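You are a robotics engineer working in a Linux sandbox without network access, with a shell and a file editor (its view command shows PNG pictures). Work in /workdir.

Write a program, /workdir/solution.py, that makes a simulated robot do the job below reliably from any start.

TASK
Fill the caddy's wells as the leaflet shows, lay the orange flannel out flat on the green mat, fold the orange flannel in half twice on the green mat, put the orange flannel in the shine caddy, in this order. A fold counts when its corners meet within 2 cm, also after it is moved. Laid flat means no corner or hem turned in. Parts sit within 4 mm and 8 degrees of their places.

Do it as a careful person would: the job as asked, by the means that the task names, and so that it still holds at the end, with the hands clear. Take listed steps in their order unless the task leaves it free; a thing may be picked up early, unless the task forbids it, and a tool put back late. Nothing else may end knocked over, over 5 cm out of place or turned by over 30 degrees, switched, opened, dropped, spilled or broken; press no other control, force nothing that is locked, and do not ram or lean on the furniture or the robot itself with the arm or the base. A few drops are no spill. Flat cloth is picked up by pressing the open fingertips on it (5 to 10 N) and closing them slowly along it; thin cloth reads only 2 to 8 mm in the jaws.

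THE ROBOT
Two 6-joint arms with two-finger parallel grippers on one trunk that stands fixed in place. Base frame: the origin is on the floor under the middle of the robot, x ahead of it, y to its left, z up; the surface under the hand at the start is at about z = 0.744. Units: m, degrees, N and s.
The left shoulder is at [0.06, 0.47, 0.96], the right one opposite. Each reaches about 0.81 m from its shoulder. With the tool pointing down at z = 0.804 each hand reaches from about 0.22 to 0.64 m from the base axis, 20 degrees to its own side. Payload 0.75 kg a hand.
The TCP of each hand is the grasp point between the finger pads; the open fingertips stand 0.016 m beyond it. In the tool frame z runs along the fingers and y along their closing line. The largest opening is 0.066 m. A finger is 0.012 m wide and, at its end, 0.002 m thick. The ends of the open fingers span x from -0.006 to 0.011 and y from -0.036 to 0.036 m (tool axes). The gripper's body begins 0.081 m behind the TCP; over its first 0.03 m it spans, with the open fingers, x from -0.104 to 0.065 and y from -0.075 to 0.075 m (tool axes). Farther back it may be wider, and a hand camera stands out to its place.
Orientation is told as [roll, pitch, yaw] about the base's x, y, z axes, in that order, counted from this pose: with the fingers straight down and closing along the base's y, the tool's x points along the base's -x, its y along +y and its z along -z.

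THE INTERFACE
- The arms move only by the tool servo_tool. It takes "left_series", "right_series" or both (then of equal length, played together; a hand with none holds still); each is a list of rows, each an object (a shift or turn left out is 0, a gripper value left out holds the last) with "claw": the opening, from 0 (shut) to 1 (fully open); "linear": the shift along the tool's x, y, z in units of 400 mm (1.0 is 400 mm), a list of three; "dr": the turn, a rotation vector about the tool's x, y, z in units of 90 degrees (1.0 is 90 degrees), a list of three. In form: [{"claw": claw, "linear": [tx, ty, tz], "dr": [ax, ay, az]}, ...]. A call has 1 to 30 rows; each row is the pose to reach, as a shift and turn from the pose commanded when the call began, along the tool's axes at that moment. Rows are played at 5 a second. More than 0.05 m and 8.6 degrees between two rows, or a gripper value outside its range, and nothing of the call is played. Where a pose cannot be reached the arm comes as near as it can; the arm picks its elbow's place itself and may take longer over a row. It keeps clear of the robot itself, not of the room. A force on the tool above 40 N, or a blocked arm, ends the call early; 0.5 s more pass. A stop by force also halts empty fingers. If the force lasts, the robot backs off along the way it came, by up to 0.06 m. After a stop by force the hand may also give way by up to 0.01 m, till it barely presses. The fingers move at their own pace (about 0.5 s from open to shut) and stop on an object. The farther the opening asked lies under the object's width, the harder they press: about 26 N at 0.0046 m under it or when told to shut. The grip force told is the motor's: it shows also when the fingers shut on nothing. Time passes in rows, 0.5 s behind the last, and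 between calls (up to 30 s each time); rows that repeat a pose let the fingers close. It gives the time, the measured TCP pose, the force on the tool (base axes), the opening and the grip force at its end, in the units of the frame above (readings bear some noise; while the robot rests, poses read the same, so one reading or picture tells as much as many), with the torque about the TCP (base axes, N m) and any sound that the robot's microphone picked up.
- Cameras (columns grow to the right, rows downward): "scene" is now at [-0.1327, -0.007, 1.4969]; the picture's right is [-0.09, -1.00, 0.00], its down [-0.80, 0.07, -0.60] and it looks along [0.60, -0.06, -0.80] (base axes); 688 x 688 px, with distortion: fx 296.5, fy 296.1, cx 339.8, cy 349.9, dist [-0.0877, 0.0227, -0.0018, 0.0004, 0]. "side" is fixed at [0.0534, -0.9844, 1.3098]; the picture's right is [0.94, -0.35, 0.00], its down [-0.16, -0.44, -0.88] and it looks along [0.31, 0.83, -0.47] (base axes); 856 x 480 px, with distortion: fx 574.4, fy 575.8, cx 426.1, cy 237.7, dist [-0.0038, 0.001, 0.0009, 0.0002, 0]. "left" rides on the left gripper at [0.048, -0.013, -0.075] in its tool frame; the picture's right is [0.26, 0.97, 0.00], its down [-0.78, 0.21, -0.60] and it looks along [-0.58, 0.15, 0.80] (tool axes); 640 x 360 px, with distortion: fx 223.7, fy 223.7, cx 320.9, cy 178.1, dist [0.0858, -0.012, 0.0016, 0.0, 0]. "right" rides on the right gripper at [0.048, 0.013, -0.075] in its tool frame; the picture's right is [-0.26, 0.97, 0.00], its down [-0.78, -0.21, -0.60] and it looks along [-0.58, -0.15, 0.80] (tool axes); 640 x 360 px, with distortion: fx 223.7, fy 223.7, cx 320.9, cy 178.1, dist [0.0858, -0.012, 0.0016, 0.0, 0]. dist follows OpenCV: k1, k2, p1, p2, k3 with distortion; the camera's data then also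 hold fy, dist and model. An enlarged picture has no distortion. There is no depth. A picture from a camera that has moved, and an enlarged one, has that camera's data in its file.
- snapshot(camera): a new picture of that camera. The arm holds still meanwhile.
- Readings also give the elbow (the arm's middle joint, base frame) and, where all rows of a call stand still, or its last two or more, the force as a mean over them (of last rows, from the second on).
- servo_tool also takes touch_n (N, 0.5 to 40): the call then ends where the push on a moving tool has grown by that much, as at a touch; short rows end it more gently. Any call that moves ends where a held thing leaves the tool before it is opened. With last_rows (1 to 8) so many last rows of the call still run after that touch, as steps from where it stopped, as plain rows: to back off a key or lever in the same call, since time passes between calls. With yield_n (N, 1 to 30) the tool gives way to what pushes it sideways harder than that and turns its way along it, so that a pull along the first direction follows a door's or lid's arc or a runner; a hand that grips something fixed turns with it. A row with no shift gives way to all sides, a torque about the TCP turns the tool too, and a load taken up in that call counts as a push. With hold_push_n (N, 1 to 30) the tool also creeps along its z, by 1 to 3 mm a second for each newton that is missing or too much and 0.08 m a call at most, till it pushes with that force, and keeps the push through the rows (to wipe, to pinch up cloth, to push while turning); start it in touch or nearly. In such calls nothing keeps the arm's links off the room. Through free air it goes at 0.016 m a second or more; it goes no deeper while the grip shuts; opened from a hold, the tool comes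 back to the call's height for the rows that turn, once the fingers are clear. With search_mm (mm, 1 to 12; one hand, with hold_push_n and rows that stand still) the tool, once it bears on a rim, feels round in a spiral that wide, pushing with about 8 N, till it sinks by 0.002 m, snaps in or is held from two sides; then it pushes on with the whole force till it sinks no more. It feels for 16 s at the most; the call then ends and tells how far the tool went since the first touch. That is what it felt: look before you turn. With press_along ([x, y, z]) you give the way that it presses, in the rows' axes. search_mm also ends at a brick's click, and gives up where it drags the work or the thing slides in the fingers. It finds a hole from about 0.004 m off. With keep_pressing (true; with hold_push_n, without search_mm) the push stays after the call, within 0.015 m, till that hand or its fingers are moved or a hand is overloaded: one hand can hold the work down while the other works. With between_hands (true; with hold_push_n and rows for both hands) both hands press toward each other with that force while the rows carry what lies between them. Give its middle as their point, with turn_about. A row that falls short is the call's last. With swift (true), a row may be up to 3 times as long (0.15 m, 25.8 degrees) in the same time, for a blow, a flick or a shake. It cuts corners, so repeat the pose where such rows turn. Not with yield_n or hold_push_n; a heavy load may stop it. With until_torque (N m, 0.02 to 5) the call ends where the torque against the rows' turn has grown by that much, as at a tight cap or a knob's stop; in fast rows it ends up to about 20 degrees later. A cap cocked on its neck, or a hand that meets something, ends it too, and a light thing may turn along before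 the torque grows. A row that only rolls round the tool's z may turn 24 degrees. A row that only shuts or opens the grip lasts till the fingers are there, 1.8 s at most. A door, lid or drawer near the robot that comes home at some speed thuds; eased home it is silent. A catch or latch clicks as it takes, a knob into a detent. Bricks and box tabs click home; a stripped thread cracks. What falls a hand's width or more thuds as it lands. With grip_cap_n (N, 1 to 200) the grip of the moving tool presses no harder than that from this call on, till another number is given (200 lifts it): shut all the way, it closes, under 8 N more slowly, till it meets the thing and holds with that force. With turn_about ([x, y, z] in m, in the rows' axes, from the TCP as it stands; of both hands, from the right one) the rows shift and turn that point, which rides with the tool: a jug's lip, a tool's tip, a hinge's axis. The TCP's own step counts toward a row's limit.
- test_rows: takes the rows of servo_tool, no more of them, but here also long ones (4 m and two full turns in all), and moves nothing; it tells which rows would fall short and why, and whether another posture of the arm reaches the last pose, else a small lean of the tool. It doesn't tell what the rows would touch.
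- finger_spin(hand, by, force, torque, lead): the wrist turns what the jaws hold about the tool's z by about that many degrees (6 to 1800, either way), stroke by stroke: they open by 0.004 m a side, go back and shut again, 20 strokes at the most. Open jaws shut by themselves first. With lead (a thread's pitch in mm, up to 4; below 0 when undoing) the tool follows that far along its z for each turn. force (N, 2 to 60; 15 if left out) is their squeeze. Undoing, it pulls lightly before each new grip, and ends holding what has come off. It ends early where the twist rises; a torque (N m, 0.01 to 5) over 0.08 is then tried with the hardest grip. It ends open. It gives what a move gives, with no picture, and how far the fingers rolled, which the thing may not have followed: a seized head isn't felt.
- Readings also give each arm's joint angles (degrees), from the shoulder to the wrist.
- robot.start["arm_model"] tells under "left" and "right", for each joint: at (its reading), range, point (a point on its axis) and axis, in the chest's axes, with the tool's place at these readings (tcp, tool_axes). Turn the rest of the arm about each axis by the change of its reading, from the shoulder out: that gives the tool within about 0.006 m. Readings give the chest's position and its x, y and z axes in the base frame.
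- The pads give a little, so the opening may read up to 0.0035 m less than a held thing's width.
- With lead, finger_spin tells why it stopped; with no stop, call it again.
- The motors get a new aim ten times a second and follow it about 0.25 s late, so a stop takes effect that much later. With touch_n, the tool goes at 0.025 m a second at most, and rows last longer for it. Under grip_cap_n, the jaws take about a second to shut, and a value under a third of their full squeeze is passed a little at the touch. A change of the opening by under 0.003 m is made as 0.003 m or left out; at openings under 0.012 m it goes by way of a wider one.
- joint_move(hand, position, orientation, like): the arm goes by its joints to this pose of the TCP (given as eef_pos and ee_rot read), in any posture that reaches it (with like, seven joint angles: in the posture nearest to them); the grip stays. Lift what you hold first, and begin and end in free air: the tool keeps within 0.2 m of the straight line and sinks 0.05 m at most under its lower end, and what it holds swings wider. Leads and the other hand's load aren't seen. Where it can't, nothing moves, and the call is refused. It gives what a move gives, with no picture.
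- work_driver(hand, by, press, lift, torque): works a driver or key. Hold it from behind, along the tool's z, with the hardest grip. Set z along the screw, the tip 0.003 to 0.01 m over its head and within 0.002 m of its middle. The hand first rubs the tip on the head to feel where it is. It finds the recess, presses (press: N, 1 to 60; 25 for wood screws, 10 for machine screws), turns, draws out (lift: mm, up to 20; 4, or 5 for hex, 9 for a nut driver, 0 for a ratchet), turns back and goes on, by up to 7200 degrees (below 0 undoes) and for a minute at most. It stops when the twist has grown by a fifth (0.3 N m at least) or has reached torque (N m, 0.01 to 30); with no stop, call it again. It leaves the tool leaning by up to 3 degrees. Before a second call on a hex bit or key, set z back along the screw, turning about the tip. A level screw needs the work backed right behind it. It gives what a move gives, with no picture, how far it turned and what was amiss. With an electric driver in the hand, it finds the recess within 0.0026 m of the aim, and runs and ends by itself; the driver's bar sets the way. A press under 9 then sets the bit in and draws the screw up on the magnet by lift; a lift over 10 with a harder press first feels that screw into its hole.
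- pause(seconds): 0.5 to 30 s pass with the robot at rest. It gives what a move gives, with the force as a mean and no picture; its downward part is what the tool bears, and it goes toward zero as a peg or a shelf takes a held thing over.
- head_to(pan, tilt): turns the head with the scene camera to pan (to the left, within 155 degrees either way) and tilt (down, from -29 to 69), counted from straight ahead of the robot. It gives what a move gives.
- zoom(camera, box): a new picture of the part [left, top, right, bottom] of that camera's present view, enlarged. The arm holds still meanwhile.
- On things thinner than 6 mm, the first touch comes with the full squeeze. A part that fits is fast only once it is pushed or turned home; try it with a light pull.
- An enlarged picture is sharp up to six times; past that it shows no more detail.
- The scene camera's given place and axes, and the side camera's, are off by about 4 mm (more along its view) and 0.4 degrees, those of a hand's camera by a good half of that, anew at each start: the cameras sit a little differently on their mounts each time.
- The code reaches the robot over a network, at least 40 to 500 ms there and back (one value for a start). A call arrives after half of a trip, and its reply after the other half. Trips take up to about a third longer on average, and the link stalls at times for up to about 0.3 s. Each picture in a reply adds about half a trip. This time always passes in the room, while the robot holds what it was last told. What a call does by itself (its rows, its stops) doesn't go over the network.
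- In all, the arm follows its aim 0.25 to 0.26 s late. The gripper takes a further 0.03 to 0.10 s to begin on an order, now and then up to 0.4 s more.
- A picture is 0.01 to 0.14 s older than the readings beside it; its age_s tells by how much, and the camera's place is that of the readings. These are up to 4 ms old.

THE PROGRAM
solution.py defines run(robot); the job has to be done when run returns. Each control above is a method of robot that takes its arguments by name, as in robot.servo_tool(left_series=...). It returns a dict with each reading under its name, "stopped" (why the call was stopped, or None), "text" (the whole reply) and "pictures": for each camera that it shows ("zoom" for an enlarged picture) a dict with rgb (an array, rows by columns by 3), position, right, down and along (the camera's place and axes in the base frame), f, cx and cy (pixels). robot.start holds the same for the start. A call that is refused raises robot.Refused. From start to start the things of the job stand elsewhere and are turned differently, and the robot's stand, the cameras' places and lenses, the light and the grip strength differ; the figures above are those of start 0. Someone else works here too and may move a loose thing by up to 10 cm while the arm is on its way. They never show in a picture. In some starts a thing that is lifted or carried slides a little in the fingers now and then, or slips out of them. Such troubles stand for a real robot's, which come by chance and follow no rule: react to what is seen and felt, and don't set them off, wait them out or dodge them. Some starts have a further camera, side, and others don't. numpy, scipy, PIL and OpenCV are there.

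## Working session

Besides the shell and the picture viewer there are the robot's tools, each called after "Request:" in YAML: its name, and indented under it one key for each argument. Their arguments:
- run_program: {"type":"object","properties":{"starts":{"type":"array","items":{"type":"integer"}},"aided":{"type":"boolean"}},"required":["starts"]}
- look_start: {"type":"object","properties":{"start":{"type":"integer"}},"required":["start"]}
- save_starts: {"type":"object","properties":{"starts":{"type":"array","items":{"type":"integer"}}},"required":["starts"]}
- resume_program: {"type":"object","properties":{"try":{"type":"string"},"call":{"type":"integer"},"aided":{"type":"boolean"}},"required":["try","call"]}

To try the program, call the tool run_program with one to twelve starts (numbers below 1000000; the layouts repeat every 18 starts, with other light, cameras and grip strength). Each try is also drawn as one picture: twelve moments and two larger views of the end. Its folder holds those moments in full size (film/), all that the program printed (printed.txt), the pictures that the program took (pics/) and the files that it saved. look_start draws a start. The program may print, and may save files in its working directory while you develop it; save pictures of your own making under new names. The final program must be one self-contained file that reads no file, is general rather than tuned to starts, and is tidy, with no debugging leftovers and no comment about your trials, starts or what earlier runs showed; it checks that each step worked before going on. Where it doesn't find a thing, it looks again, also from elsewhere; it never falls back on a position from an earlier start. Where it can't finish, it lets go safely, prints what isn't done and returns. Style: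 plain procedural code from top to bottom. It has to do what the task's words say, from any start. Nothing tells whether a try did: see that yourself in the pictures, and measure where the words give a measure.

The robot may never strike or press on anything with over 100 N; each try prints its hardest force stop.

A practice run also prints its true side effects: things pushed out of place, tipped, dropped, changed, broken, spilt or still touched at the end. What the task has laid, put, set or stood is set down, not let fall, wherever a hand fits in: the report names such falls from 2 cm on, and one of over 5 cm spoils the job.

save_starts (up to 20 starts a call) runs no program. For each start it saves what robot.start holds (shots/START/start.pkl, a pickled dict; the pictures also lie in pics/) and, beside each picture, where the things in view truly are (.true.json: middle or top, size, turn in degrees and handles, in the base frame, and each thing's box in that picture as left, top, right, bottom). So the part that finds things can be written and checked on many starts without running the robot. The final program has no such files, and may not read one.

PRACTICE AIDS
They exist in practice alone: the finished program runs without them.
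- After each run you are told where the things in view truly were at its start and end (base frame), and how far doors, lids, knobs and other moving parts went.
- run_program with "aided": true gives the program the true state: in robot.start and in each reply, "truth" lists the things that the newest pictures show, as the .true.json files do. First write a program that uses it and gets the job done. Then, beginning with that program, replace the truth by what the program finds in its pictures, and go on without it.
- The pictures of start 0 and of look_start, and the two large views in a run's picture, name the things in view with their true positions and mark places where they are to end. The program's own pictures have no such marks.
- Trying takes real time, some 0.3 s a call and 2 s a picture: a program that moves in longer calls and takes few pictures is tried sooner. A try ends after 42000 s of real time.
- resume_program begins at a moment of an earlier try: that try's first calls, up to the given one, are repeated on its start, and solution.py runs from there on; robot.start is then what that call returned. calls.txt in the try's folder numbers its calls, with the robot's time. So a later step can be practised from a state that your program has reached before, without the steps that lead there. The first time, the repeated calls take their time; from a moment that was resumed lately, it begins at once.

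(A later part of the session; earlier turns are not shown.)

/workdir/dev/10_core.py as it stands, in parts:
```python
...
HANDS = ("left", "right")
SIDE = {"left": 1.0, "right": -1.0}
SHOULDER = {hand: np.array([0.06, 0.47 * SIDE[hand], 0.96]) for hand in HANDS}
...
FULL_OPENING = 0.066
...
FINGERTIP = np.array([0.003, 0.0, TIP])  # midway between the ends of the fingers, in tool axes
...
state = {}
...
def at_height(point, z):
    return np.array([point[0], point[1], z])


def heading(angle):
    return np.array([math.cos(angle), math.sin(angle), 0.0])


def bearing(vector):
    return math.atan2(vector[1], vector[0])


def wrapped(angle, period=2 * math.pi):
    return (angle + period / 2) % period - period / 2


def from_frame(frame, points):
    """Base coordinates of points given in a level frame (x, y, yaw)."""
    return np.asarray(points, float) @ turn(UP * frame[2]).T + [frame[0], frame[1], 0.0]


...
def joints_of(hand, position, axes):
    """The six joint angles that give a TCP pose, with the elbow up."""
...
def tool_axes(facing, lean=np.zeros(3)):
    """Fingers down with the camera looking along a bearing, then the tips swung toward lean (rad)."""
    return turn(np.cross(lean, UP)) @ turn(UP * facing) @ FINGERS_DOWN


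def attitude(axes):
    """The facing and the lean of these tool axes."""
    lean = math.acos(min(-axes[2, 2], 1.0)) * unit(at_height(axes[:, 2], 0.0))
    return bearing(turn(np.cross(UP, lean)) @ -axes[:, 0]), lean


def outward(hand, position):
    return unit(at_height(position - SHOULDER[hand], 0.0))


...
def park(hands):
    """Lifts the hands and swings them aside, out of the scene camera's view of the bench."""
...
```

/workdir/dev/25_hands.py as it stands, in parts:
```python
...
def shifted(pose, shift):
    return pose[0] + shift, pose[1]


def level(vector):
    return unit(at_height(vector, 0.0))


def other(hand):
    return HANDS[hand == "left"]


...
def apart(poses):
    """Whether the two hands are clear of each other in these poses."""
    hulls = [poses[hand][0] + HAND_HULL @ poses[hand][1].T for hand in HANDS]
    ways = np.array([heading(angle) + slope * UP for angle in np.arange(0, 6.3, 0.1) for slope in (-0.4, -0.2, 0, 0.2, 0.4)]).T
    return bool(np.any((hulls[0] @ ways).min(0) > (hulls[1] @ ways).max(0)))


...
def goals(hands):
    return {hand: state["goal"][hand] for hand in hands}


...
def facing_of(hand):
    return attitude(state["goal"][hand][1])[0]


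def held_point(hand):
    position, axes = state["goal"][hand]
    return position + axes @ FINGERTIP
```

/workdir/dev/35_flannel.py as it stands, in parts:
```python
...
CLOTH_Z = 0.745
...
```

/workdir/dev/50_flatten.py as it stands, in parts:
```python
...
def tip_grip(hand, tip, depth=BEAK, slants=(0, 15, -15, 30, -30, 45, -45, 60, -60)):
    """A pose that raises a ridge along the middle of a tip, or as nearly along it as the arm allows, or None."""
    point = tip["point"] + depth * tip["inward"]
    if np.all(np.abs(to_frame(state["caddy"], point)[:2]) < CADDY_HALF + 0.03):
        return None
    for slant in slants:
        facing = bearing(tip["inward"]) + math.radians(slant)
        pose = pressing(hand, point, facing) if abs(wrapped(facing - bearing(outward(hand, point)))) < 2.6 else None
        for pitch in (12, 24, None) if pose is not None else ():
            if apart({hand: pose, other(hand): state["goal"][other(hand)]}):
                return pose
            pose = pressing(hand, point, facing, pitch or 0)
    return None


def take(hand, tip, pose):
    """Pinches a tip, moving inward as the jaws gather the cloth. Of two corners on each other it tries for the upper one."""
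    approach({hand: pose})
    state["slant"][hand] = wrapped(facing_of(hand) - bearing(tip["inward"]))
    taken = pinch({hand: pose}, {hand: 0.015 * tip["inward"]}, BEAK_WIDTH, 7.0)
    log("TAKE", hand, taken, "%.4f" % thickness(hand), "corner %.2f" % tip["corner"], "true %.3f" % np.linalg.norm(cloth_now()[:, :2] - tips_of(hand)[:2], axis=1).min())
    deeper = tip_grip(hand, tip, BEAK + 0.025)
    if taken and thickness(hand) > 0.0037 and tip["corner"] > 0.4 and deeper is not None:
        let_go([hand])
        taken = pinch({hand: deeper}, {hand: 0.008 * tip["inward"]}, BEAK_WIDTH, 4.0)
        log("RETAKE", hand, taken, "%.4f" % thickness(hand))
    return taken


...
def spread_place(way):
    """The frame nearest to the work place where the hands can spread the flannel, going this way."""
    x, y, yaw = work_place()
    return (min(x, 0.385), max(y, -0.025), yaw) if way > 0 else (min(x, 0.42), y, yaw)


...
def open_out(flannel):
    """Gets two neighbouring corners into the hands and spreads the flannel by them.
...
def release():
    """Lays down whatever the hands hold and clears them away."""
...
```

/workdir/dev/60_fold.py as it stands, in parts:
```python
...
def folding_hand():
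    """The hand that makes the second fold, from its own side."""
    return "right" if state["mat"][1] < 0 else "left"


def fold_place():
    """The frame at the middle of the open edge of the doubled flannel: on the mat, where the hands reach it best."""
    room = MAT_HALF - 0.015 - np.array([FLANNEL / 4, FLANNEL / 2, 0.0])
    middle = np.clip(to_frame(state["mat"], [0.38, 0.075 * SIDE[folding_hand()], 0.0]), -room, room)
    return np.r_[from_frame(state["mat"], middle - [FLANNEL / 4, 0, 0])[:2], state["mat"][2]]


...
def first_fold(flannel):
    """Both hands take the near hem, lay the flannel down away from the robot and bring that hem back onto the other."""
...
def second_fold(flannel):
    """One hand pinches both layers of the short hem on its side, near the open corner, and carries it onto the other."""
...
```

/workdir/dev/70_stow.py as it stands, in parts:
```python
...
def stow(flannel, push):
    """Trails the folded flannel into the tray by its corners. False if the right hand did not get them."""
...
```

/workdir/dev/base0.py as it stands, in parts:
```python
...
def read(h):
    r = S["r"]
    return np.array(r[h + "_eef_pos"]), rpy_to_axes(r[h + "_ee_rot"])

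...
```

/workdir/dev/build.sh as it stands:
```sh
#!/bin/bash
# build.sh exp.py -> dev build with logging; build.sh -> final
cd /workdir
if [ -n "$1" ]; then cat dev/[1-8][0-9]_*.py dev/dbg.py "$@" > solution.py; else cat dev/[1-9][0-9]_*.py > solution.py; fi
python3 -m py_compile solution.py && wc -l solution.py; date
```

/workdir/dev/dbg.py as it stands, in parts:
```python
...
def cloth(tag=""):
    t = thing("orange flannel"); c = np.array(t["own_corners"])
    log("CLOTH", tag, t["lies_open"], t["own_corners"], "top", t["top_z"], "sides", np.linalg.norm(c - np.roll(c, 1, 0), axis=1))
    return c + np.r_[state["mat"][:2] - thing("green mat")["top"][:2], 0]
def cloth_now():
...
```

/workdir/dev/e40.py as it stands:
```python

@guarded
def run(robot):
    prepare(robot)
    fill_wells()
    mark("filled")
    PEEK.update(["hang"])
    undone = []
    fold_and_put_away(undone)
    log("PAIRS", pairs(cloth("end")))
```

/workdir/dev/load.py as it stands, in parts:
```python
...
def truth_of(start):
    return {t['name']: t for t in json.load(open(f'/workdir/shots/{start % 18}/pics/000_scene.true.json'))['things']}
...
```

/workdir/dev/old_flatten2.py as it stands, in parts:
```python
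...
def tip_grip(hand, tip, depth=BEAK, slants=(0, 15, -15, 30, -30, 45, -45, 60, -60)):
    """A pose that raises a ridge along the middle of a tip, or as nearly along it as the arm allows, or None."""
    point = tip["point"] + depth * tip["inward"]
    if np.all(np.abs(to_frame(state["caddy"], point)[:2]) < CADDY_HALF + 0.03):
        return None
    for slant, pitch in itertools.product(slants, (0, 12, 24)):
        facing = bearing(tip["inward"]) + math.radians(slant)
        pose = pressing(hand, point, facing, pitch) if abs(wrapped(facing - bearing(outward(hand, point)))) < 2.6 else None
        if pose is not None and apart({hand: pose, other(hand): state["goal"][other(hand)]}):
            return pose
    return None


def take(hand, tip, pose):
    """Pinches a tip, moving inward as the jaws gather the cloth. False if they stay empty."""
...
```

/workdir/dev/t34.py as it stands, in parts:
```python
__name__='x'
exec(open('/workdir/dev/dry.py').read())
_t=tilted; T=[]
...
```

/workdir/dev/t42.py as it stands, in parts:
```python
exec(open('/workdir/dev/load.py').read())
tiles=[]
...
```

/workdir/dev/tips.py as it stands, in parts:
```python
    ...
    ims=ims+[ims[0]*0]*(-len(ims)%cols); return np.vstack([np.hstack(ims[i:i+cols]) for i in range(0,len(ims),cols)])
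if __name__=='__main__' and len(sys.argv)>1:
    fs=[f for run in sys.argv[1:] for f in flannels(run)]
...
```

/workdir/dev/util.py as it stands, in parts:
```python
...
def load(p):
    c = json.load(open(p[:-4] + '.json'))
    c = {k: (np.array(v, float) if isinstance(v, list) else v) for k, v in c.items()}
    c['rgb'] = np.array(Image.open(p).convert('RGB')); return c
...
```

```bash
cd /workdir && python3 - <<'E'
s=open('dev/50_flatten.py').read()
old=s[s.index("    for slant in slants:\n        facing = bearing(tip"):s.index("def take(hand, tip, pose)")]
new='''    for slant, pitch in itertools.product(slants, (0, 12, 24)):
        facing = bearing(tip["inward"]) + math.radians(slant)
        pose = pressing(hand, point, facing, pitch) if abs(wrapped(facing - bearing(outward(hand, point)))) < 2.6 else None
        if pose is not None and apart({hand: pose, other(hand): state["goal"][other(hand)]}):
            return pose
    return None


'''
open('dev/50_flatten.py','w').write(s.replace(old,new))
E
cat > dev/dry.py <<'E'
# kinematic dry run of the cloth steps on all mats
exec(open('/workdir/dev/load.py').read())
exec([l for l in open('/workdir/dev/dbg.py') if l.startswith('STYLE')][0])
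def log(*a): pass
def peek(*a): pass
def show(*a): pass
def mark(*a): pass
def cloth(*a): pass
def cloth_now(): return np.zeros((4,3))
TRACE=[]; W={h:0.066 for h in HANDS}; CLASH=[]
def play(aims, claws=None, **o):
    for h,p in aims.items():
        for pose in p: TRACE.append((h,joints_of(h,*pose),pose))
        state['aim'][h]=p[-1]
        if claws and h in claws: W[h]=max(claws[h][-1]*FULL_OPENING,0.003)
    CLASH.append(not apart(state['goal']))
    return {'stopped':None}
def hand_pose(h): return state['goal'][h]
def opening(h): return W[h]
def thickness(h): return 0.0036
def reset_aim(h): pass
def take_stock(h): pass
def covered(p): return 0
_carrying=carrying; SHORT=[]
def carrying(hand, point, *a, **k):
    p=_carrying(hand, point, *a, **k); SHORT.append(np.linalg.norm(p[0]+p[1]@FINGERTIP-point)); return p
def setup(n, seed=0):
    t=truth_of(n); m=t['green mat']['top']; rng=np.random.default_rng(seed)
    state.update(mat=np.array([m[0],m[1],0.0]),caddy=np.array([m[0]-.01,m[1]-.325,0.0]),errors={h:np.r_[rng.normal(0,.03,6)*(seed>0),np.zeros(24)] for h in HANDS},trim={h:np.zeros(6) for h in HANDS},going={h:np.zeros(6) for h in HANDS},goal={},aim={},slant={h:0. for h in HANDS},push={h:0. for h in HANDS},astray=set())
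    for h in HANDS:
        W[h]=0.066
        f=math.radians(35)*SIDE[h]; state['goal'][h]=state['aim'][h]=(at_height(SHOULDER[h]+.27*heading(f),1.06),tool_axes(f))
def report(tag):
    out=''
    for h in HANDS:
        q=np.degrees([x[1] for x in TRACE if x[0]==h])
        if len(q): out+=' %s q2<%3.0f q4 %4.0f..%3.0f q5 %3.0f..%3.0f q6 %4.0f..%3.0f j%3.0f x%.3f'%(h[0],q[:,1].max(),q[:,3].min(),q[:,3].max(),q[:,4].min(),q[:,4].max(),q[:,5].min(),q[:,5].max(),np.abs(np.diff(q,axis=0)).max(),min(x[2][0][0] for x in TRACE if x[0]==h))
    print(tag,out,'short %.0f'%(1000*max(SHORT,default=0)),'clash',sum(CLASH)); TRACE.clear(); SHORT.clear(); CLASH.clear()
def rect(frame,d,w):
    box=from_frame(frame,[[d/2,w/2,CLOTH_Z],[-d/2,w/2,CLOTH_Z],[-d/2,-w/2,CLOTH_Z],[d/2,-w/2,CLOTH_Z]])
    tips=[{'point':c,'inward':level(box.mean(0)-c),'corner':0.8} for c in box]
    return {'box':box,'frame':np.array(frame),'tips':tips,'middle':box.mean(0)}
def free_hem(place,width): return from_frame(place,[0,0,CLOTH_Z]),place[2]+math.pi/2
_pr=pressing; PIT=[]
def pressing(hand,point,facing,pitch=0,*a):
    p=_pr(hand,point,facing,pitch,*a); PIT.append(None if p is None else round(np.degrees(attitude(p[1])[1])@heading(facing))); return p
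def quarter():
    x,y,yaw=fold_place(); return rect((x+.0675,y-SIDE[folding_hand()]*.0675,yaw),.135,.135)
SEEN=[None]
def seen(tag): return SEEN[0],None
MATS=(0,1,2,3,6,11,5,12,14,16)
if __name__=='__main__':
  for name in sys.argv[2:]:
    for n in MATS:
        setup(n,int(sys.argv[1]))
        try:
            if name=='f1': first_fold(rect(spread_place(1),.27,.27))
            if name=='f1b': first_fold(rect(spread_place(-1),.27,.27))
            if name=='f2': x,y,yaw=fold_place(); SEEN[0]=quarter(); second_fold(rect((x+.0675,y,yaw),.135,.27))
            if name=='stow': stow(quarter(),11)
            if name=='pair': SEEN[0]=rect((.38,.05,0.1),.27,.27); open_out(SEEN[0]); release()
            park(HANDS)
        except Exception as e:
            import traceback; print('ERR',traceback.format_exc()[-300:])
        report('%s %2d %s'%(name,n,PIT[-4:])); PIT.clear()
E
time python3 dev/dry.py 0 f1 f2 stow pair
```

```text
f1  0 [14, 14]  l q2< 66 q4  -16..  0 q5  26.. 89 q6   -0.. 49 j  6 x0.224 r q2< 41 q4   -0.. 25 q5  23.. 89 q6  -75..  0 j 10 x0.224 short 0 clash 0
f1  1 [14, 14]  l q2< 66 q4  -16..  0 q5  26.. 89 q6   -0.. 51 j  8 x0.242 r q2< 44 q4   -0.. 24 q5  22.. 89 q6  -75..  0 j 10 x0.241 short 0 clash 0
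f1  2 [14, 14]  l q2< 66 q4  -16..  0 q5  26.. 89 q6   -0.. 49 j  6 x0.224 r q2< 41 q4   -0.. 25 q5  23.. 89 q6  -75..  0 j 10 x0.224 short 0 clash 0
f1  3 [14, 14]  l q2< 64 q4  -16..  0 q5  27.. 89 q6   -0.. 51 j 14 x0.224 r q2< 44 q4   -0.. 23 q5  23.. 89 q6  -69..  0 j 10 x0.224 short 0 clash 0
f1  6 [14, 14]  l q2< 62 q4  -18..  0 q5  25.. 89 q6   -0.. 52 j 13 x0.224 r q2< 45 q4   -0.. 22 q5  24.. 89 q6  -68..  0 j 10 x0.224 short 0 clash 0
f1 11 [14, 14]  l q2< 47 q4  -21..  0 q5  25.. 89 q6   -0.. 65 j 10 x0.224 r q2< 58 q4   -0.. 18 q5  25.. 89 q6  -55..  0 j 12 x0.224 short 0 clash 0
f1  5 [14, 14]  l q2< 44 q4  -23..  0 q5  22.. 89 q6   -0.. 69 j 10 x0.224 r q2< 64 q4   -0.. 15 q5  28.. 89 q6  -51..  0 j 14 x0.224 short 0 clash 0
f1 12 [14, 14]  l q2< 64 q4  -16..  0 q5  27.. 89 q6   -0.. 51 j 14 x0.224 r q2< 44 q4   -0.. 23 q5  23.. 89 q6  -69..  0 j 10 x0.224 short 0 clash 0
f1 14 [10, 10, 10, 10]  l q2< 58 q4   -5..  0 q5  46.. 89 q6   -0.. 23 j  6 x0.278 r q2< 67 q4   -0..  3 q5  54.. 89 q6  -15..  0 j 10 x0.278 short 0 clash 0
f1 16 [14, 14]  l q2< 50 q4  -20..  0 q5  24.. 89 q6   -0.. 65 j 10 x0.241 r q2< 62 q4   -0.. 19 q5  24.. 89 q6  -55..  0 j 14 x0.241 short 0 clash 0
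f2  0 [0, 0]  r q2< 72 q4   -0..  0 q5  38.. 89 q6   -3.. 61 j 11 x0.254 short 0 clash 0
f2  1 [0, 0]  r q2< 72 q4   -0..  0 q5  40.. 89 q6   -3.. 60 j 12 x0.262 short 0 clash 0
f2  2 [0, 0]  r q2< 72 q4   -0..  0 q5  38.. 89 q6   -3.. 61 j 11 x0.254 short 0 clash 0
f2  3 [0, 0]  r q2< 74 q4   -0..  0 q5  41.. 89 q6   -3.. 62 j 17 x0.246 short 0 clash 0
f2  6 [0, 4]  r q2< 73 q4   -0..  0 q5  42.. 89 q6   -3.. 63 j 13 x0.243 short 0 clash 0
f2 11 [0, 0]  l q2< 73 q4   -0..  0 q5  44.. 89 q6  -64..  0 j 11 x0.238 r q2< 54 q4   -0..  0 q5  53.. 89 q6   -1..  0 j  6 x0.278 short 0 clash 0
f2  5 [0, 0]  l q2< 72 q4   -0..  0 q5  41.. 89 q6  -62..  0 j 11 x0.246 r q2< 58 q4    0..  0 q5  58.. 89 q6   -1..  0 j  7 x0.273 short 0 clash 0
f2 12 [0, 0]  r q2< 74 q4   -0..  0 q5  41.. 89 q6   -3.. 62 j 17 x0.246 short 0 clash 0
f2 14 [0, 0]  l q2< 72 q4   -0..  0 q5  41.. 89 q6  -62..  0 j 11 x0.246 r q2< 58 q4    0..  0 q5  58.. 89 q6   -1..  0 j  7 x0.273 short 0 clash 0
f2 16 [0, 0]  l q2< 72 q4   -0..  0 q5  45.. 89 q6  -62..  0 j 11 x0.247 r q2< 55 q4   -0..  0 q5  55.. 89 q6   -1..  0 j  6 x0.278 short 0 clash 0
stow  0 [0]  r q2< 66 q4   -0..  0 q5  44..100 q6  -83.. 60 j  8 x0.278 short 0 clash 0
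stow  1 [0]  r q2< 69 q4   -0..  0 q5  59..104 q6  -85.. 57 j  8 x0.278 short 0 clash 0
stow  2 [0]  r q2< 66 q4   -0..  0 q5  51..100 q6  -83.. 58 j  7 x0.278 short 0 clash 0
stow  3 [0]  r q2< 74 q4   -0..  0 q5  51..112 q6  -81.. 66 j 13 x0.278 short 0 clash 0
stow  6 [8]  r q2< 74 q4   -0..  8 q5  52..112 q6  -81.. 73 j 12 x0.278 short 0 clash 0
stow 11 [0]  r q2< 67 q4   -0..  0 q5  53..112 q6 -122.. 11 j 17 x0.278 short 0 clash 0
stow  5 [0]  r q2< 67 q4   -0..  1 q5  55..106 q6 -116.. 13 j 14 x0.278 short 0 clash 0
stow 12 [0]  r q2< 74 q4   -0..  0 q5  44..112 q6  -81.. 69 j 14 x0.278 short 0 clash 0
stow 14 [0]  r q2< 67 q4   -0..  0 q5  42..106 q6 -111.. 13 j 19 x0.278 short 0 clash 0
stow 16 [0]  r q2< 67 q4   -0..  0 q5  54..110 q6 -123..  9 j 13 x0.278 short 0 clash 0
pair  0 [None, -14, 0, 0]  l q2< 54 q4   -0..  0 q5  35.. 96 q6  -19.. 20 j  8 x0.206 r q2< 73 q4  -13..  0 q5  30..102 q6 -128.. 18 j 11 x0.200 short 0 clash 3
pair  1 [None, -14, 0, 0]  l q2< 65 q4   -0..  0 q5  34..107 q6  -22.. 14 j 10 x0.240 r q2< 73 q4  -13..  0 q5  30..103 q6 -151.. 16 j 10 x0.234 short 0 clash 3
pair  2 [None, -14, 0, 0]  l q2< 57 q4   -0..  0 q5  35.. 98 q6  -19.. 16 j  9 x0.206 r q2< 73 q4  -13..  0 q5  30..105 q6 -136.. 18 j 11 x0.200 short 0 clash 3
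pair  3 [None, -14, 0, 0]  l q2< 57 q4   -0..  0 q5  35.. 98 q6  -19.. 16 j  9 x0.206 r q2< 73 q4  -13..  0 q5  30..105 q6 -136.. 18 j 11 x0.200 short 0 clash 3
pair  6 [None, -14, 0, 0]  l q2< 57 q4   -0..  0 q5  35.. 98 q6  -19.. 16 j  9 x0.206 r q2< 73 q4  -13..  0 q5  30..105 q6 -136.. 18 j 11 x0.200 short 0 clash 3
pair 11 [None, -14, 0, 0]  l q2< 55 q4   -0..  0 q5  35.. 95 q6  -19.. 18 j  9 x0.206 r q2< 73 q4  -13..  0 q5  30..107 q6 -134.. 20 j 13 x0.200 short 0 clash 3
pair  5 [None, -24, 0, 0]  l q2< 51 q4   -0..  0 q5  35.. 91 q6  -69.. 18 j  8 x0.206 r q2< 74 q4   -5.. 26 q5  30..108 q6   -5..140 j 10 x0.205 short 0 clash 3
pair 12 [None, -14, 0, 0]  l q2< 54 q4   -0..  0 q5  35.. 96 q6  -19.. 20 j  8 x0.206 r q2< 73 q4  -13..  0 q5  30..102 q6 -128.. 18 j 11 x0.200 short 0 clash 3
pair 14 [None, -24, 0, 0]  l q2< 48 q4   -0..  0 q5  35.. 90 q6  -66.. 17 j  8 x0.206 r q2< 74 q4   -5.. 26 q5  30..106 q6   -3..140 j 11 x0.205 short 0 clash 3
pair 16 [None, -14, 0, 0]  l q2< 62 q4   -0..  0 q5  34..101 q6  -19.. 16 j  9 x0.240 r q2< 73 q4  -13..  0 q5  30..108 q6 -148.. 16 j 12 x0.234 short 0 clash 3
real	0m29.858s
user	0m28.505s
sys	0m0.212s
```

```bash
cd /workdir && cat > dev/t43.py <<'E'
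import sys; sys.argv=['x','0']
exec(open('/workdir/dev/dry.py').read().replace("if __name__=='__main__'","if 0"))
import traceback
_play=play
def play(aims,claws=None,**o):
    r=_play(aims,claws,**o)
    if CLASH[-1]: print([f.name for f in traceback.extract_stack()[1:-1]], held_point('left'), held_point('right'), np.degrees([facing_of(h) for h in HANDS]))
    return r
setup(12); SEEN[0]=rect((.38,.05,0.1),.27,.27); open_out(SEEN[0]); release()
E
python3 dev/t43.py
```

```text
['open_out', 'take', 'pinch', 'slide_jaws', 'follow'] [0.2701 0.1398 0.7635] [ 0.2902 -0.0599  0.7481] [-39.2704  50.7296]
['open_out', 'take', 'pinch', 'slide_jaws', 'set_jaws'] [0.2701 0.1398 0.7635] [ 0.2902 -0.0599  0.7481] [-39.2704  50.7296]
['open_out', 'take', 'pinch', 'rise', 'bear_down'] [0.2701 0.1398 0.7635] [ 0.2902 -0.0599  0.7481] [-39.2704  50.7296]
```

```bash
cd /workdir && python3 - <<'E'
s=open('dev/50_flatten.py').read()
s=s.replace('''if pose is not None and apart({hand: pose, other(hand): state["goal"][other(hand)]}):''','''if pose is not None and apart({**goals(HANDS), hand: shifted(pose, 0.02 * tip["inward"])}):''')
open('dev/50_flatten.py','w').write(s)
E
python3 dev/t43.py; dev/build.sh dev/_cache.py dev/e40.py
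```

```text
2303 solution.py
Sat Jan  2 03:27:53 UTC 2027
```

Request:
run_program:
  starts: [1,3,5,7,11,12,14,16]
  aided: true

```text
start 1: the program ran to its end; ended at 1334 s after 850 calls; force stops 0; side effects: none; picture: runs/071_start1/film.png
truly, at the start (base frame, m): wax tin middle [0.344, 0.299, 0.753], turned -88.0 degrees; dauber middle [0.312, 0.089, 0.779], turned -42.0 degrees; cream jar middle [0.4, 0.086, 0.764], turned -93.0 degrees; edge dye bottle middle [0.374, 0.156, 0.777], turned -101.0 degrees; orange flannel middle [0.636, 0.19, 0.753], its own corners [[0.668, 0.173, 0.741], [0.637, 0.086, 0.741], [0.622, 0.079, 0.749], [0.544, 0.26, 0.741]], 37% lying open; green mat top [0.495, -0.135, 0.744], turned -90.0 degrees; caddy top [0.525, -0.46, 0.746], turned -90.0 degrees; shine caddy middle [0.485, -0.46, 0.756], turned -90.0 degrees; leaflet middle [0.767, -0.334, 0.873], turned -96.0 degrees
truly, at the end (base frame, m): wax tin middle [0.38, -0.375, 0.759], turned -153.0 degrees; dauber middle [0.38, -0.439, 0.785], turned -170.0 degrees; cream jar middle [0.38, -0.496, 0.77], turned 117.0 degrees; edge dye bottle middle [0.379, -0.554, 0.783], turned 126.0 degrees; orange flannel middle [0.513, 0.026, 0.748], its own corners [[0.575, -0.16, 0.746], [0.424, 0.019, 0.745], [0.544, 0.224, 0.75], [0.45, 0.009, 0.745]], 41% lying open; green mat top [0.495, -0.135, 0.744], turned -90.0 degrees; caddy top [0.524, -0.46, 0.746], turned -90.0 degrees; dark heel lift middle [0.394, 0.623, 0.761], turned 0.0 degrees; rubber top piece middle [0.394, 0.535, 0.762], turned 0.0 degrees; steel shank middle [0.43, 0.473, 0.76], turned 0.0 degrees; dark heel lift middle [0.494, 0.623, 0.761], turned 0.0 degrees; leather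 sole middle [0.495, 0.723, 0.768], turned 0.0 degrees; cork filler middle [0.497, 0.536, 0.76], turned 0.0 degrees; parts board middle [0.495, 0.615, 0.756], turned -90.0 degrees; shine caddy middle [0.484, -0.46, 0.756], turned -90.0 degrees; heel dowel middle [0.523, 0.475, 0.769], turned 0.0 degrees
last):
  File "solution.py", line 2242, in run
    f(robot)
    ~^^^^^^^
  File "solution.py", line 2302, in run
    fold_and_put_away(undone)
    ~~~~~~~~~~~~~~~~~^^^^^^^^
  File "solution.py", line 2180, in fold_and_put_away
    flannel = lay_flat()
  File "solution.py", line 1908, in lay_flat
    raise Trouble("the flannel would not lie flat")
<run_path>.Trouble: the flannel would not lie flat

start 3: the program ran to its end; ended at 1179 s after 761 calls; force stops 0; side effects: none; picture: runs/071_start3/film.png
truly, at the start (base frame, m): wax tin middle [0.38, 0.354, 0.753], turned -11.0 degrees; dauber middle [0.336, 0.139, 0.779], turned -23.0 degrees; cream jar middle [0.301, 0.279, 0.764], turned 109.0 degrees; edge dye bottle middle [0.296, 0.374, 0.777], turned -120.0 degrees; orange flannel middle [0.579, 0.285, 0.755], its own corners [[0.613, 0.268, 0.741], [0.58, 0.194, 0.741], [0.61, 0.187, 0.741], [0.486, 0.32, 0.741]], 35% lying open; green mat top [0.445, -0.085, 0.744], turned -90.0 degrees; caddy top [0.475, -0.41, 0.746], turned -90.0 degrees; steel shank middle [0.38, 0.523, 0.76], turned 0.0 degrees; heel dowel middle [0.473, 0.525, 0.769], turned 0.0 degrees; heel dowel middle [0.518, 0.525, 0.769], turned 0.0 degrees; rubber top piece middle [0.344, 0.585, 0.762], turned 0.0 degrees; cork filler middle [0.447, 0.586, 0.76], turned 0.0 degrees; toe plate middle [0.541, 0.585, 0.761], turned 0.0 degrees
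truly, at the end (base frame, m): wax tin middle [0.329, -0.329, 0.759], turned -96.0 degrees; dauber middle [0.328, -0.391, 0.785], turned -28.0 degrees; cream jar middle [0.328, -0.448, 0.77], turned -44.0 degrees; edge dye bottle middle [0.328, -0.507, 0.783], turned 71.0 degrees; orange flannel middle [0.458, 0.06, 0.752], its own corners [[0.512, -0.113, 0.754], [0.381, 0.052, 0.758], [0.485, 0.226, 0.755], [0.375, 0.043, 0.766]], 36% lying open; green mat top [0.445, -0.085, 0.744], turned -90.0 degrees; caddy top [0.472, -0.411, 0.746], turned -90.0 degrees; rubber top piece middle [0.344, 0.585, 0.762], turned 0.0 degrees; dark heel lift middle [0.344, 0.673, 0.761], turned 0.0 degrees; steel shank middle [0.38, 0.523, 0.76], turned 0.0 degrees; cork filler middle [0.447, 0.586, 0.76], turned 0.0 degrees; dark heel lift middle [0.444, 0.673, 0.761], turned 0.0 degrees; parts board middle [0.445, 0.665, 0.756], turned -90.0 degrees; heel dowel middle [0.473, 0.525, 0.769], turned 0.0 degrees; leather sole middle [0.445, 0.773, 0.768], turned 0.0 degrees; heel dowel middle [0.518, 0.525, 0.769], turned 0.0 degrees
last):
  File "solution.py", line 2242, in run
    f(robot)
    ~^^^^^^^
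  File "solution.py", line 2302, in run
    fold_and_put_away(undone)
    ~~~~~~~~~~~~~~~~~^^^^^^^^
  File "solution.py", line 2180, in fold_and_put_away
    flannel = lay_flat()
  File "solution.py", line 1908, in lay_flat
    raise Trouble("the flannel would not lie flat")
<run_path>.Trouble: the flannel would not lie flat

start 5: the program ran to its end; ended at 1465 s after 902 calls; force stops 0; side effects: none; picture: runs/071_start5/film.png
truly, at the start (base frame, m): wax tin middle [0.352, 0.513, 0.753], turned 90.0 degrees; dauber middle [0.337, 0.302, 0.779], turned -141.0 degrees; cream jar middle [0.345, 0.402, 0.764], turned -33.0 degrees; edge dye bottle middle [0.435, 0.313, 0.777], turned 137.0 degrees; orange flannel middle [0.593, 0.403, 0.756], its own corners [[0.616, 0.38, 0.741], [0.583, 0.298, 0.741], [0.624, 0.305, 0.742], [0.514, 0.458, 0.741]], 32% lying open; green mat top [0.445, 0.065, 0.744], turned -90.0 degrees; caddy top [0.475, -0.26, 0.746], turned -90.0 degrees; shine caddy middle [0.435, -0.26, 0.756], turned -90.0 degrees; steel shank middle [0.38, 0.673, 0.76], turned 0.0 degrees; heel dowel middle [0.473, 0.675, 0.769], turned 0.0 degrees; heel dowel middle [0.518, 0.675, 0.769], turned 0.0 degrees
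truly, at the end (base frame, m): wax tin middle [0.335, -0.186, 0.759], turned 4.0 degrees; dauber middle [0.331, -0.249, 0.785], turned -164.0 degrees; cream jar middle [0.329, -0.308, 0.77], turned -82.0 degrees; edge dye bottle middle [0.326, -0.365, 0.783], turned 118.0 degrees; orange flannel middle [0.344, -0.047, 0.752], its own corners [[0.314, 0.146, 0.752], [0.336, -0.071, 0.758], [0.481, -0.145, 0.772], [0.343, -0.062, 0.765]], 30% lying open; green mat top [0.445, 0.065, 0.744], turned -90.0 degrees; caddy top [0.474, -0.276, 0.746], turned -92.0 degrees; steel shank middle [0.38, 0.673, 0.76], turned 0.0 degrees; rubber top piece middle [0.344, 0.735, 0.762], turned 0.0 degrees; heel dowel middle [0.473, 0.675, 0.769], turned 0.0 degrees; cork filler middle [0.447, 0.736, 0.76], turned 0.0 degrees; dark heel lift middle [0.344, 0.823, 0.761], turned 0.0 degrees; toe half middle [0.478, -0.698, 0.761], turned 0.0 degrees; heel dowel middle [0.518, 0.675, 0.769], turned 0.0 degrees; toe half middle [0.477, -0.782, 0.761], turned 0.0 degrees; dark heel lift middle [0.444, 0.823, 0.761], turned 0.0 degrees
last):
  File "solution.py", line 2242, in run
    f(robot)
    ~^^^^^^^
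  File "solution.py", line 2302, in run
    fold_and_put_away(undone)
    ~~~~~~~~~~~~~~~~~^^^^^^^^
  File "solution.py", line 2180, in fold_and_put_away
    flannel = lay_flat()
  File "solution.py", line 1908, in lay_flat
    raise Trouble("the flannel would not lie flat")
<run_path>.Trouble: the flannel would not lie flat

start 7: the program ran to its end; ended at 848 s after 563 calls; force stops 0; side effects: none; picture: runs/071_start7/film.png
truly, at the start (base frame, m): wax tin middle [0.327, 0.327, 0.753], turned 171.0 degrees; dauber middle [0.307, 0.157, 0.779], turned -72.0 degrees; cream jar middle [0.402, 0.125, 0.764], turned -127.0 degrees; edge dye bottle middle [0.305, 0.067, 0.777], turned -38.0 degrees; orange flannel middle [0.548, 0.2, 0.755], its own corners [[0.584, 0.195, 0.741], [0.605, 0.104, 0.741], [0.622, 0.14, 0.743], [0.471, 0.199, 0.741]], 32% lying open; green mat top [0.445, -0.135, 0.744], turned -90.0 degrees; caddy top [0.475, -0.46, 0.746], turned -90.0 degrees; shine caddy middle [0.435, -0.46, 0.756], turned -90.0 degrees; leaflet middle [0.724, -0.276, 0.873], turned -93.0 degrees
truly, at the end (base frame, m): wax tin middle [0.332, -0.375, 0.759], turned 103.0 degrees; dauber middle [0.33, -0.44, 0.785], turned -77.0 degrees; cream jar middle [0.331, -0.496, 0.77], turned 90.0 degrees; edge dye bottle middle [0.33, -0.555, 0.783], turned -169.0 degrees; orange flannel middle [0.409, -0.093, 0.746], its own corners [[0.272, 0.036, 0.745], [0.274, -0.231, 0.745], [0.548, -0.226, 0.748], [0.496, -0.002, 0.746]], 95% lying open; green mat top [0.445, -0.135, 0.744], turned -90.0 degrees; caddy top [0.474, -0.46, 0.746], turned -90.0 degrees; dark heel lift middle [0.344, 0.623, 0.761], turned 0.0 degrees; rubber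 top piece middle [0.344, 0.535, 0.762], turned 0.0 degrees; dark heel lift middle [0.444, 0.623, 0.761], turned 0.0 degrees; steel shank middle [0.38, 0.473, 0.76], turned 0.0 degrees; cork filler middle [0.447, 0.536, 0.76], turned 0.0 degrees; leather sole middle [0.445, 0.723, 0.768], turned 0.0 degrees; parts board middle [0.445, 0.615, 0.756], turned -90.0 degrees; heel dowel middle [0.473, 0.475, 0.769], turned 0.0 degrees; shine caddy middle [0.434, -0.46, 0.756], turned -90.0 degrees
last):
  File "solution.py", line 2242, in run
    f(robot)
    ~^^^^^^^
  File "solution.py", line 2302, in run
    fold_and_put_away(undone)
    ~~~~~~~~~~~~~~~~~^^^^^^^^
  File "solution.py", line 2180, in fold_and_put_away
    flannel = lay_flat()
  File "solution.py", line 1908, in lay_flat
    raise Trouble("the flannel would not lie flat")
<run_path>.Trouble: the flannel would not lie flat

start 11: the program ran to its end; ended at 428 s after 273 calls; force stops 0; side effects: none; picture: runs/071_start11/film.png
truly, at the start (base frame, m): wax tin middle [0.306, 0.321, 0.753], turned -24.0 degrees; dauber middle [0.272, 0.21, 0.779], turned -115.0 degrees; cream jar middle [0.415, 0.285, 0.764], turned -65.0 degrees; edge dye bottle middle [0.326, 0.234, 0.777], turned -170.0 degrees; orange flannel middle [0.534, 0.423, 0.756], its own corners [[0.554, 0.404, 0.741], [0.522, 0.324, 0.761], [0.565, 0.345, 0.751], [0.458, 0.468, 0.741]], 29% lying open; green mat top [0.445, 0.015, 0.744], turned -90.0 degrees; caddy top [0.475, -0.31, 0.746], turned -90.0 degrees; steel shank middle [0.38, 0.623, 0.76], turned 0.0 degrees
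truly, at the end (base frame, m): wax tin middle [0.322, -0.241, 0.759], turned -73.0 degrees; dauber middle [0.333, -0.287, 0.785], turned -31.0 degrees; cream jar middle [0.415, 0.285, 0.764], turned -65.0 degrees; edge dye bottle middle [0.326, 0.234, 0.777], turned -170.0 degrees; orange flannel middle [0.534, 0.423, 0.756], its own corners [[0.554, 0.404, 0.741], [0.522, 0.324, 0.761], [0.565, 0.345, 0.751], [0.458, 0.468, 0.741]], 29% lying open; green mat top [0.445, 0.015, 0.744], turned -90.0 degrees; caddy top [0.469, -0.318, 0.746], turned -88.0 degrees; shine caddy middle [0.429, -0.319, 0.756], turned -88.0 degrees; rubber top piece middle [0.344, 0.685, 0.762], turned 0.0 degrees; steel shank middle [0.38, 0.623, 0.76], turned 0.0 degrees; dark heel lift middle [0.344, 0.773, 0.761], turned 0.0 degrees; cork filler middle [0.447, 0.686, 0.76], turned 0.0 degrees; heel dowel middle [0.473, 0.625, 0.769], turned 0.0 degrees; heel dowel middle [0.518, 0.625, 0.769], turned 0.0 degrees; dark heel lift middle [0.444, 0.773, 0.761], turned 0.0 degrees; parts board middle [0.445, 0.765, 0.756], turned -90.0 degrees
   ~~~~~~~~~~^^
  File "solution.py", line 1382, in fill_wells
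    fill_well(empty[0])
    ~~~~~~~~~^^^^^^^^^^
  File "solution.py", line 1340, in fill_well
    place, axis, things = find_part(number)
                          ~~~~~~~~~^^^^^^^^
  File "solution.py", line 1111, in find_part
    raise Trouble(f"the {PARTS[number]['name']} was not found")
<run_path>.Trouble: the dauber was not found

start 12: the program ran to its end; ended at 1071 s after 615 calls; force stops 0; side effects: none; picture: runs/071_start12/film.png
truly, at the start (base frame, m): wax tin middle [0.24, 0.217, 0.753], turned 143.0 degrees; dauber middle [0.265, 0.424, 0.779], turned 169.0 degrees; cream jar middle [0.317, 0.267, 0.764], turned -90.0 degrees; edge dye bottle middle [0.333, 0.174, 0.777], turned -100.0 degrees; orange flannel middle [0.496, 0.279, 0.756], its own corners [[0.525, 0.268, 0.741], [0.498, 0.177, 0.741], [0.547, 0.194, 0.744], [0.43, 0.31, 0.741]], 29% lying open; green mat top [0.395, -0.085, 0.744], turned -90.0 degrees; caddy top [0.425, -0.41, 0.746], turned -90.0 degrees; steel shank middle [0.33, 0.523, 0.76], turned 0.0 degrees; heel dowel middle [0.423, 0.525, 0.769], turned 0.0 degrees; heel dowel middle [0.468, 0.525, 0.769], turned 0.0 degrees; cork filler middle [0.397, 0.586, 0.76], turned 0.0 degrees; rubber top piece middle [0.294, 0.585, 0.762], turned 0.0 degrees
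truly, at the end (base frame, m): wax tin middle [0.28, -0.327, 0.759], turned 18.0 degrees; dauber middle [0.28, -0.39, 0.785], turned 129.0 degrees; cream jar middle [0.279, -0.447, 0.77], turned 112.0 degrees; edge dye bottle middle [0.279, -0.505, 0.783], turned 118.0 degrees; orange flannel middle [0.418, 0.008, 0.749], its own corners [[0.472, -0.174, 0.757], [0.348, 0.017, 0.749], [0.48, 0.199, 0.747], [0.303, 0.022, 0.764]], 45% lying open; green mat top [0.395, -0.085, 0.744], turned -90.0 degrees; caddy top [0.423, -0.41, 0.746], turned -90.0 degrees; rubber top piece middle [0.294, 0.585, 0.762], turned 0.0 degrees; dark heel lift middle [0.294, 0.673, 0.761], turned 0.0 degrees; dark heel lift middle [0.394, 0.673, 0.761], turned 0.0 degrees; cork filler middle [0.397, 0.586, 0.76], turned 0.0 degrees; steel shank middle [0.33, 0.523, 0.76], turned 0.0 degrees; parts board middle [0.395, 0.665, 0.756], turned -90.0 degrees; heel dowel middle [0.423, 0.525, 0.769], turned 0.0 degrees; leather sole middle [0.395, 0.773, 0.768], turned 0.0 degrees; heel dowel middle [0.468, 0.525, 0.769], turned 0.0 degrees
last):
  File "solution.py", line 2242, in run
    f(robot)
    ~^^^^^^^
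  File "solution.py", line 2302, in run
    fold_and_put_away(undone)
    ~~~~~~~~~~~~~~~~~^^^^^^^^
  File "solution.py", line 2180, in fold_and_put_away
    flannel = lay_flat()
  File "solution.py", line 1908, in lay_flat
    raise Trouble("the flannel would not lie flat")
<run_path>.Trouble: the flannel would not lie flat

start 14: the program ran to its end; ended at 1005 s after 608 calls; force stops 0; side effects: none; picture: runs/071_start14/film.png
truly, at the start (base frame, m): wax tin middle [0.238, 0.553, 0.753], turned 164.0 degrees; dauber middle [0.225, 0.315, 0.779], turned -136.0 degrees; cream jar middle [0.325, 0.525, 0.764], turned -42.0 degrees; edge dye bottle middle [0.285, 0.388, 0.777], turned -92.0 degrees; orange flannel middle [0.476, 0.44, 0.755], its own corners [[0.515, 0.427, 0.741], [0.477, 0.344, 0.741], [0.482, 0.336, 0.743], [0.403, 0.479, 0.742]], 37% lying open; green mat top [0.345, 0.065, 0.744], turned -90.0 degrees; caddy top [0.375, -0.26, 0.746], turned -90.0 degrees; shine caddy middle [0.335, -0.26, 0.756], turned -90.0 degrees; leaflet middle [0.627, -0.01, 0.873], turned -94.0 degrees; heel dowel middle [0.372, 0.675, 0.769], turned 0.0 degrees; heel dowel middle [0.417, 0.675, 0.769], turned 0.0 degrees; steel shank middle [0.28, 0.673, 0.76], turned 0.0 degrees; cork filler middle [0.347, 0.736, 0.76], turned 0.0 degrees
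truly, at the end (base frame, m): wax tin middle [0.231, -0.188, 0.759], turned -15.0 degrees; dauber middle [0.229, -0.249, 0.785], turned 47.0 degrees; cream jar middle [0.225, -0.308, 0.77], turned 125.0 degrees; edge dye bottle middle [0.225, -0.365, 0.783], turned -73.0 degrees; orange flannel middle [0.391, 0.043, 0.747], its own corners [[0.276, 0.197, 0.752], [0.516, 0.144, 0.745], [0.509, -0.1, 0.745], [0.245, -0.063, 0.745]], 91% lying open; green mat top [0.345, 0.065, 0.744], turned -90.0 degrees; caddy top [0.37, -0.274, 0.746], turned -92.0 degrees; steel shank middle [0.28, 0.673, 0.76], turned 0.0 degrees; heel dowel middle [0.372, 0.675, 0.769], turned 0.0 degrees; rubber top piece middle [0.244, 0.735, 0.762], turned 0.0 degrees; toe half middle [0.378, -0.698, 0.761], turned 0.0 degrees; heel dowel middle [0.417, 0.675, 0.769], turned 0.0 degrees; cork filler middle [0.347, 0.736, 0.76], turned 0.0 degrees; toe half middle [0.378, -0.782, 0.761], turned 0.0 degrees; toe plate middle [0.441, 0.735, 0.761], turned 0.0 degrees; dark heel lift middle [0.244, 0.823, 0.761], turned 0.0 degrees
last):
  File "solution.py", line 2242, in run
    f(robot)
    ~^^^^^^^
  File "solution.py", line 2302, in run
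    fold_and_put_away(undone)
    ~~~~~~~~~~~~~~~~~^^^^^^^^
  File "solution.py", line 2180, in fold_and_put_away
    flannel = lay_flat()
  File "solution.py", line 1908, in lay_flat
    raise Trouble("the flannel would not lie flat")
<run_path>.Trouble: the flannel would not lie flat

start 16: the program ran to its end; ended at 1003 s after 589 calls; force stops 0; side effects: none; picture: runs/071_start16/film.png
truly, at the start (base frame, m): wax tin middle [0.326, 0.432, 0.753], turned -46.0 degrees; dauber middle [0.463, 0.463, 0.779], turned -102.0 degrees; cream jar middle [0.451, 0.294, 0.764], turned 157.0 degrees; edge dye bottle middle [0.341, 0.328, 0.777], turned 33.0 degrees; orange flannel middle [0.623, 0.375, 0.757], its own corners [[0.663, 0.368, 0.741], [0.658, 0.281, 0.741], [0.696, 0.303, 0.743], [0.518, 0.397, 0.741]], 30% lying open; green mat top [0.495, 0.015, 0.744], turned -90.0 degrees; caddy top [0.525, -0.31, 0.746], turned -90.0 degrees; steel shank middle [0.43, 0.623, 0.76], turned 0.0 degrees; shine caddy middle [0.485, -0.31, 0.756], turned -90.0 degrees
truly, at the end (base frame, m): wax tin middle [0.382, -0.232, 0.759], turned -135.0 degrees; dauber middle [0.379, -0.296, 0.785], turned -146.0 degrees; cream jar middle [0.379, -0.352, 0.77], turned 126.0 degrees; edge dye bottle middle [0.377, -0.409, 0.783], turned 25.0 degrees; orange flannel middle [0.394, -0.009, 0.743], its own corners [[0.532, -0.14, 0.747], [0.525, 0.132, 0.749], [0.274, 0.125, 0.713], [0.263, -0.141, 0.726]], 93% lying open; green mat top [0.495, 0.015, 0.744], turned -90.0 degrees; caddy top [0.522, -0.317, 0.746], turned -91.0 degrees; rubber top piece middle [0.394, 0.685, 0.762], turned 0.0 degrees; steel shank middle [0.43, 0.623, 0.76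], turned 0.0 degrees; dark heel lift middle [0.394, 0.773, 0.761], turned 0.0 degrees; cork filler middle [0.497, 0.686, 0.76], turned 0.0 degrees; heel dowel middle [0.523, 0.625, 0.769], turned 0.0 degrees; dark heel lift middle [0.494, 0.773, 0.761], turned 0.0 degrees; toe half middle [0.528, -0.748, 0.761], turned 0.0 degrees; parts board middle [0.495, 0.765, 0.756], turned -90.0 degrees; heel dowel middle [0.568, 0.625, 0.769], turned 0.0 degrees
last):
  File "solution.py", line 2242, in run
    f(robot)
    ~^^^^^^^
  File "solution.py", line 2302, in run
    fold_and_put_away(undone)
    ~~~~~~~~~~~~~~~~~^^^^^^^^
  File "solution.py", line 2180, in fold_and_put_away
    flannel = lay_flat()
  File "solution.py", line 1908, in lay_flat
    raise Trouble("the flannel would not lie flat")
<run_path>.Trouble: the flannel would not lie flat
```

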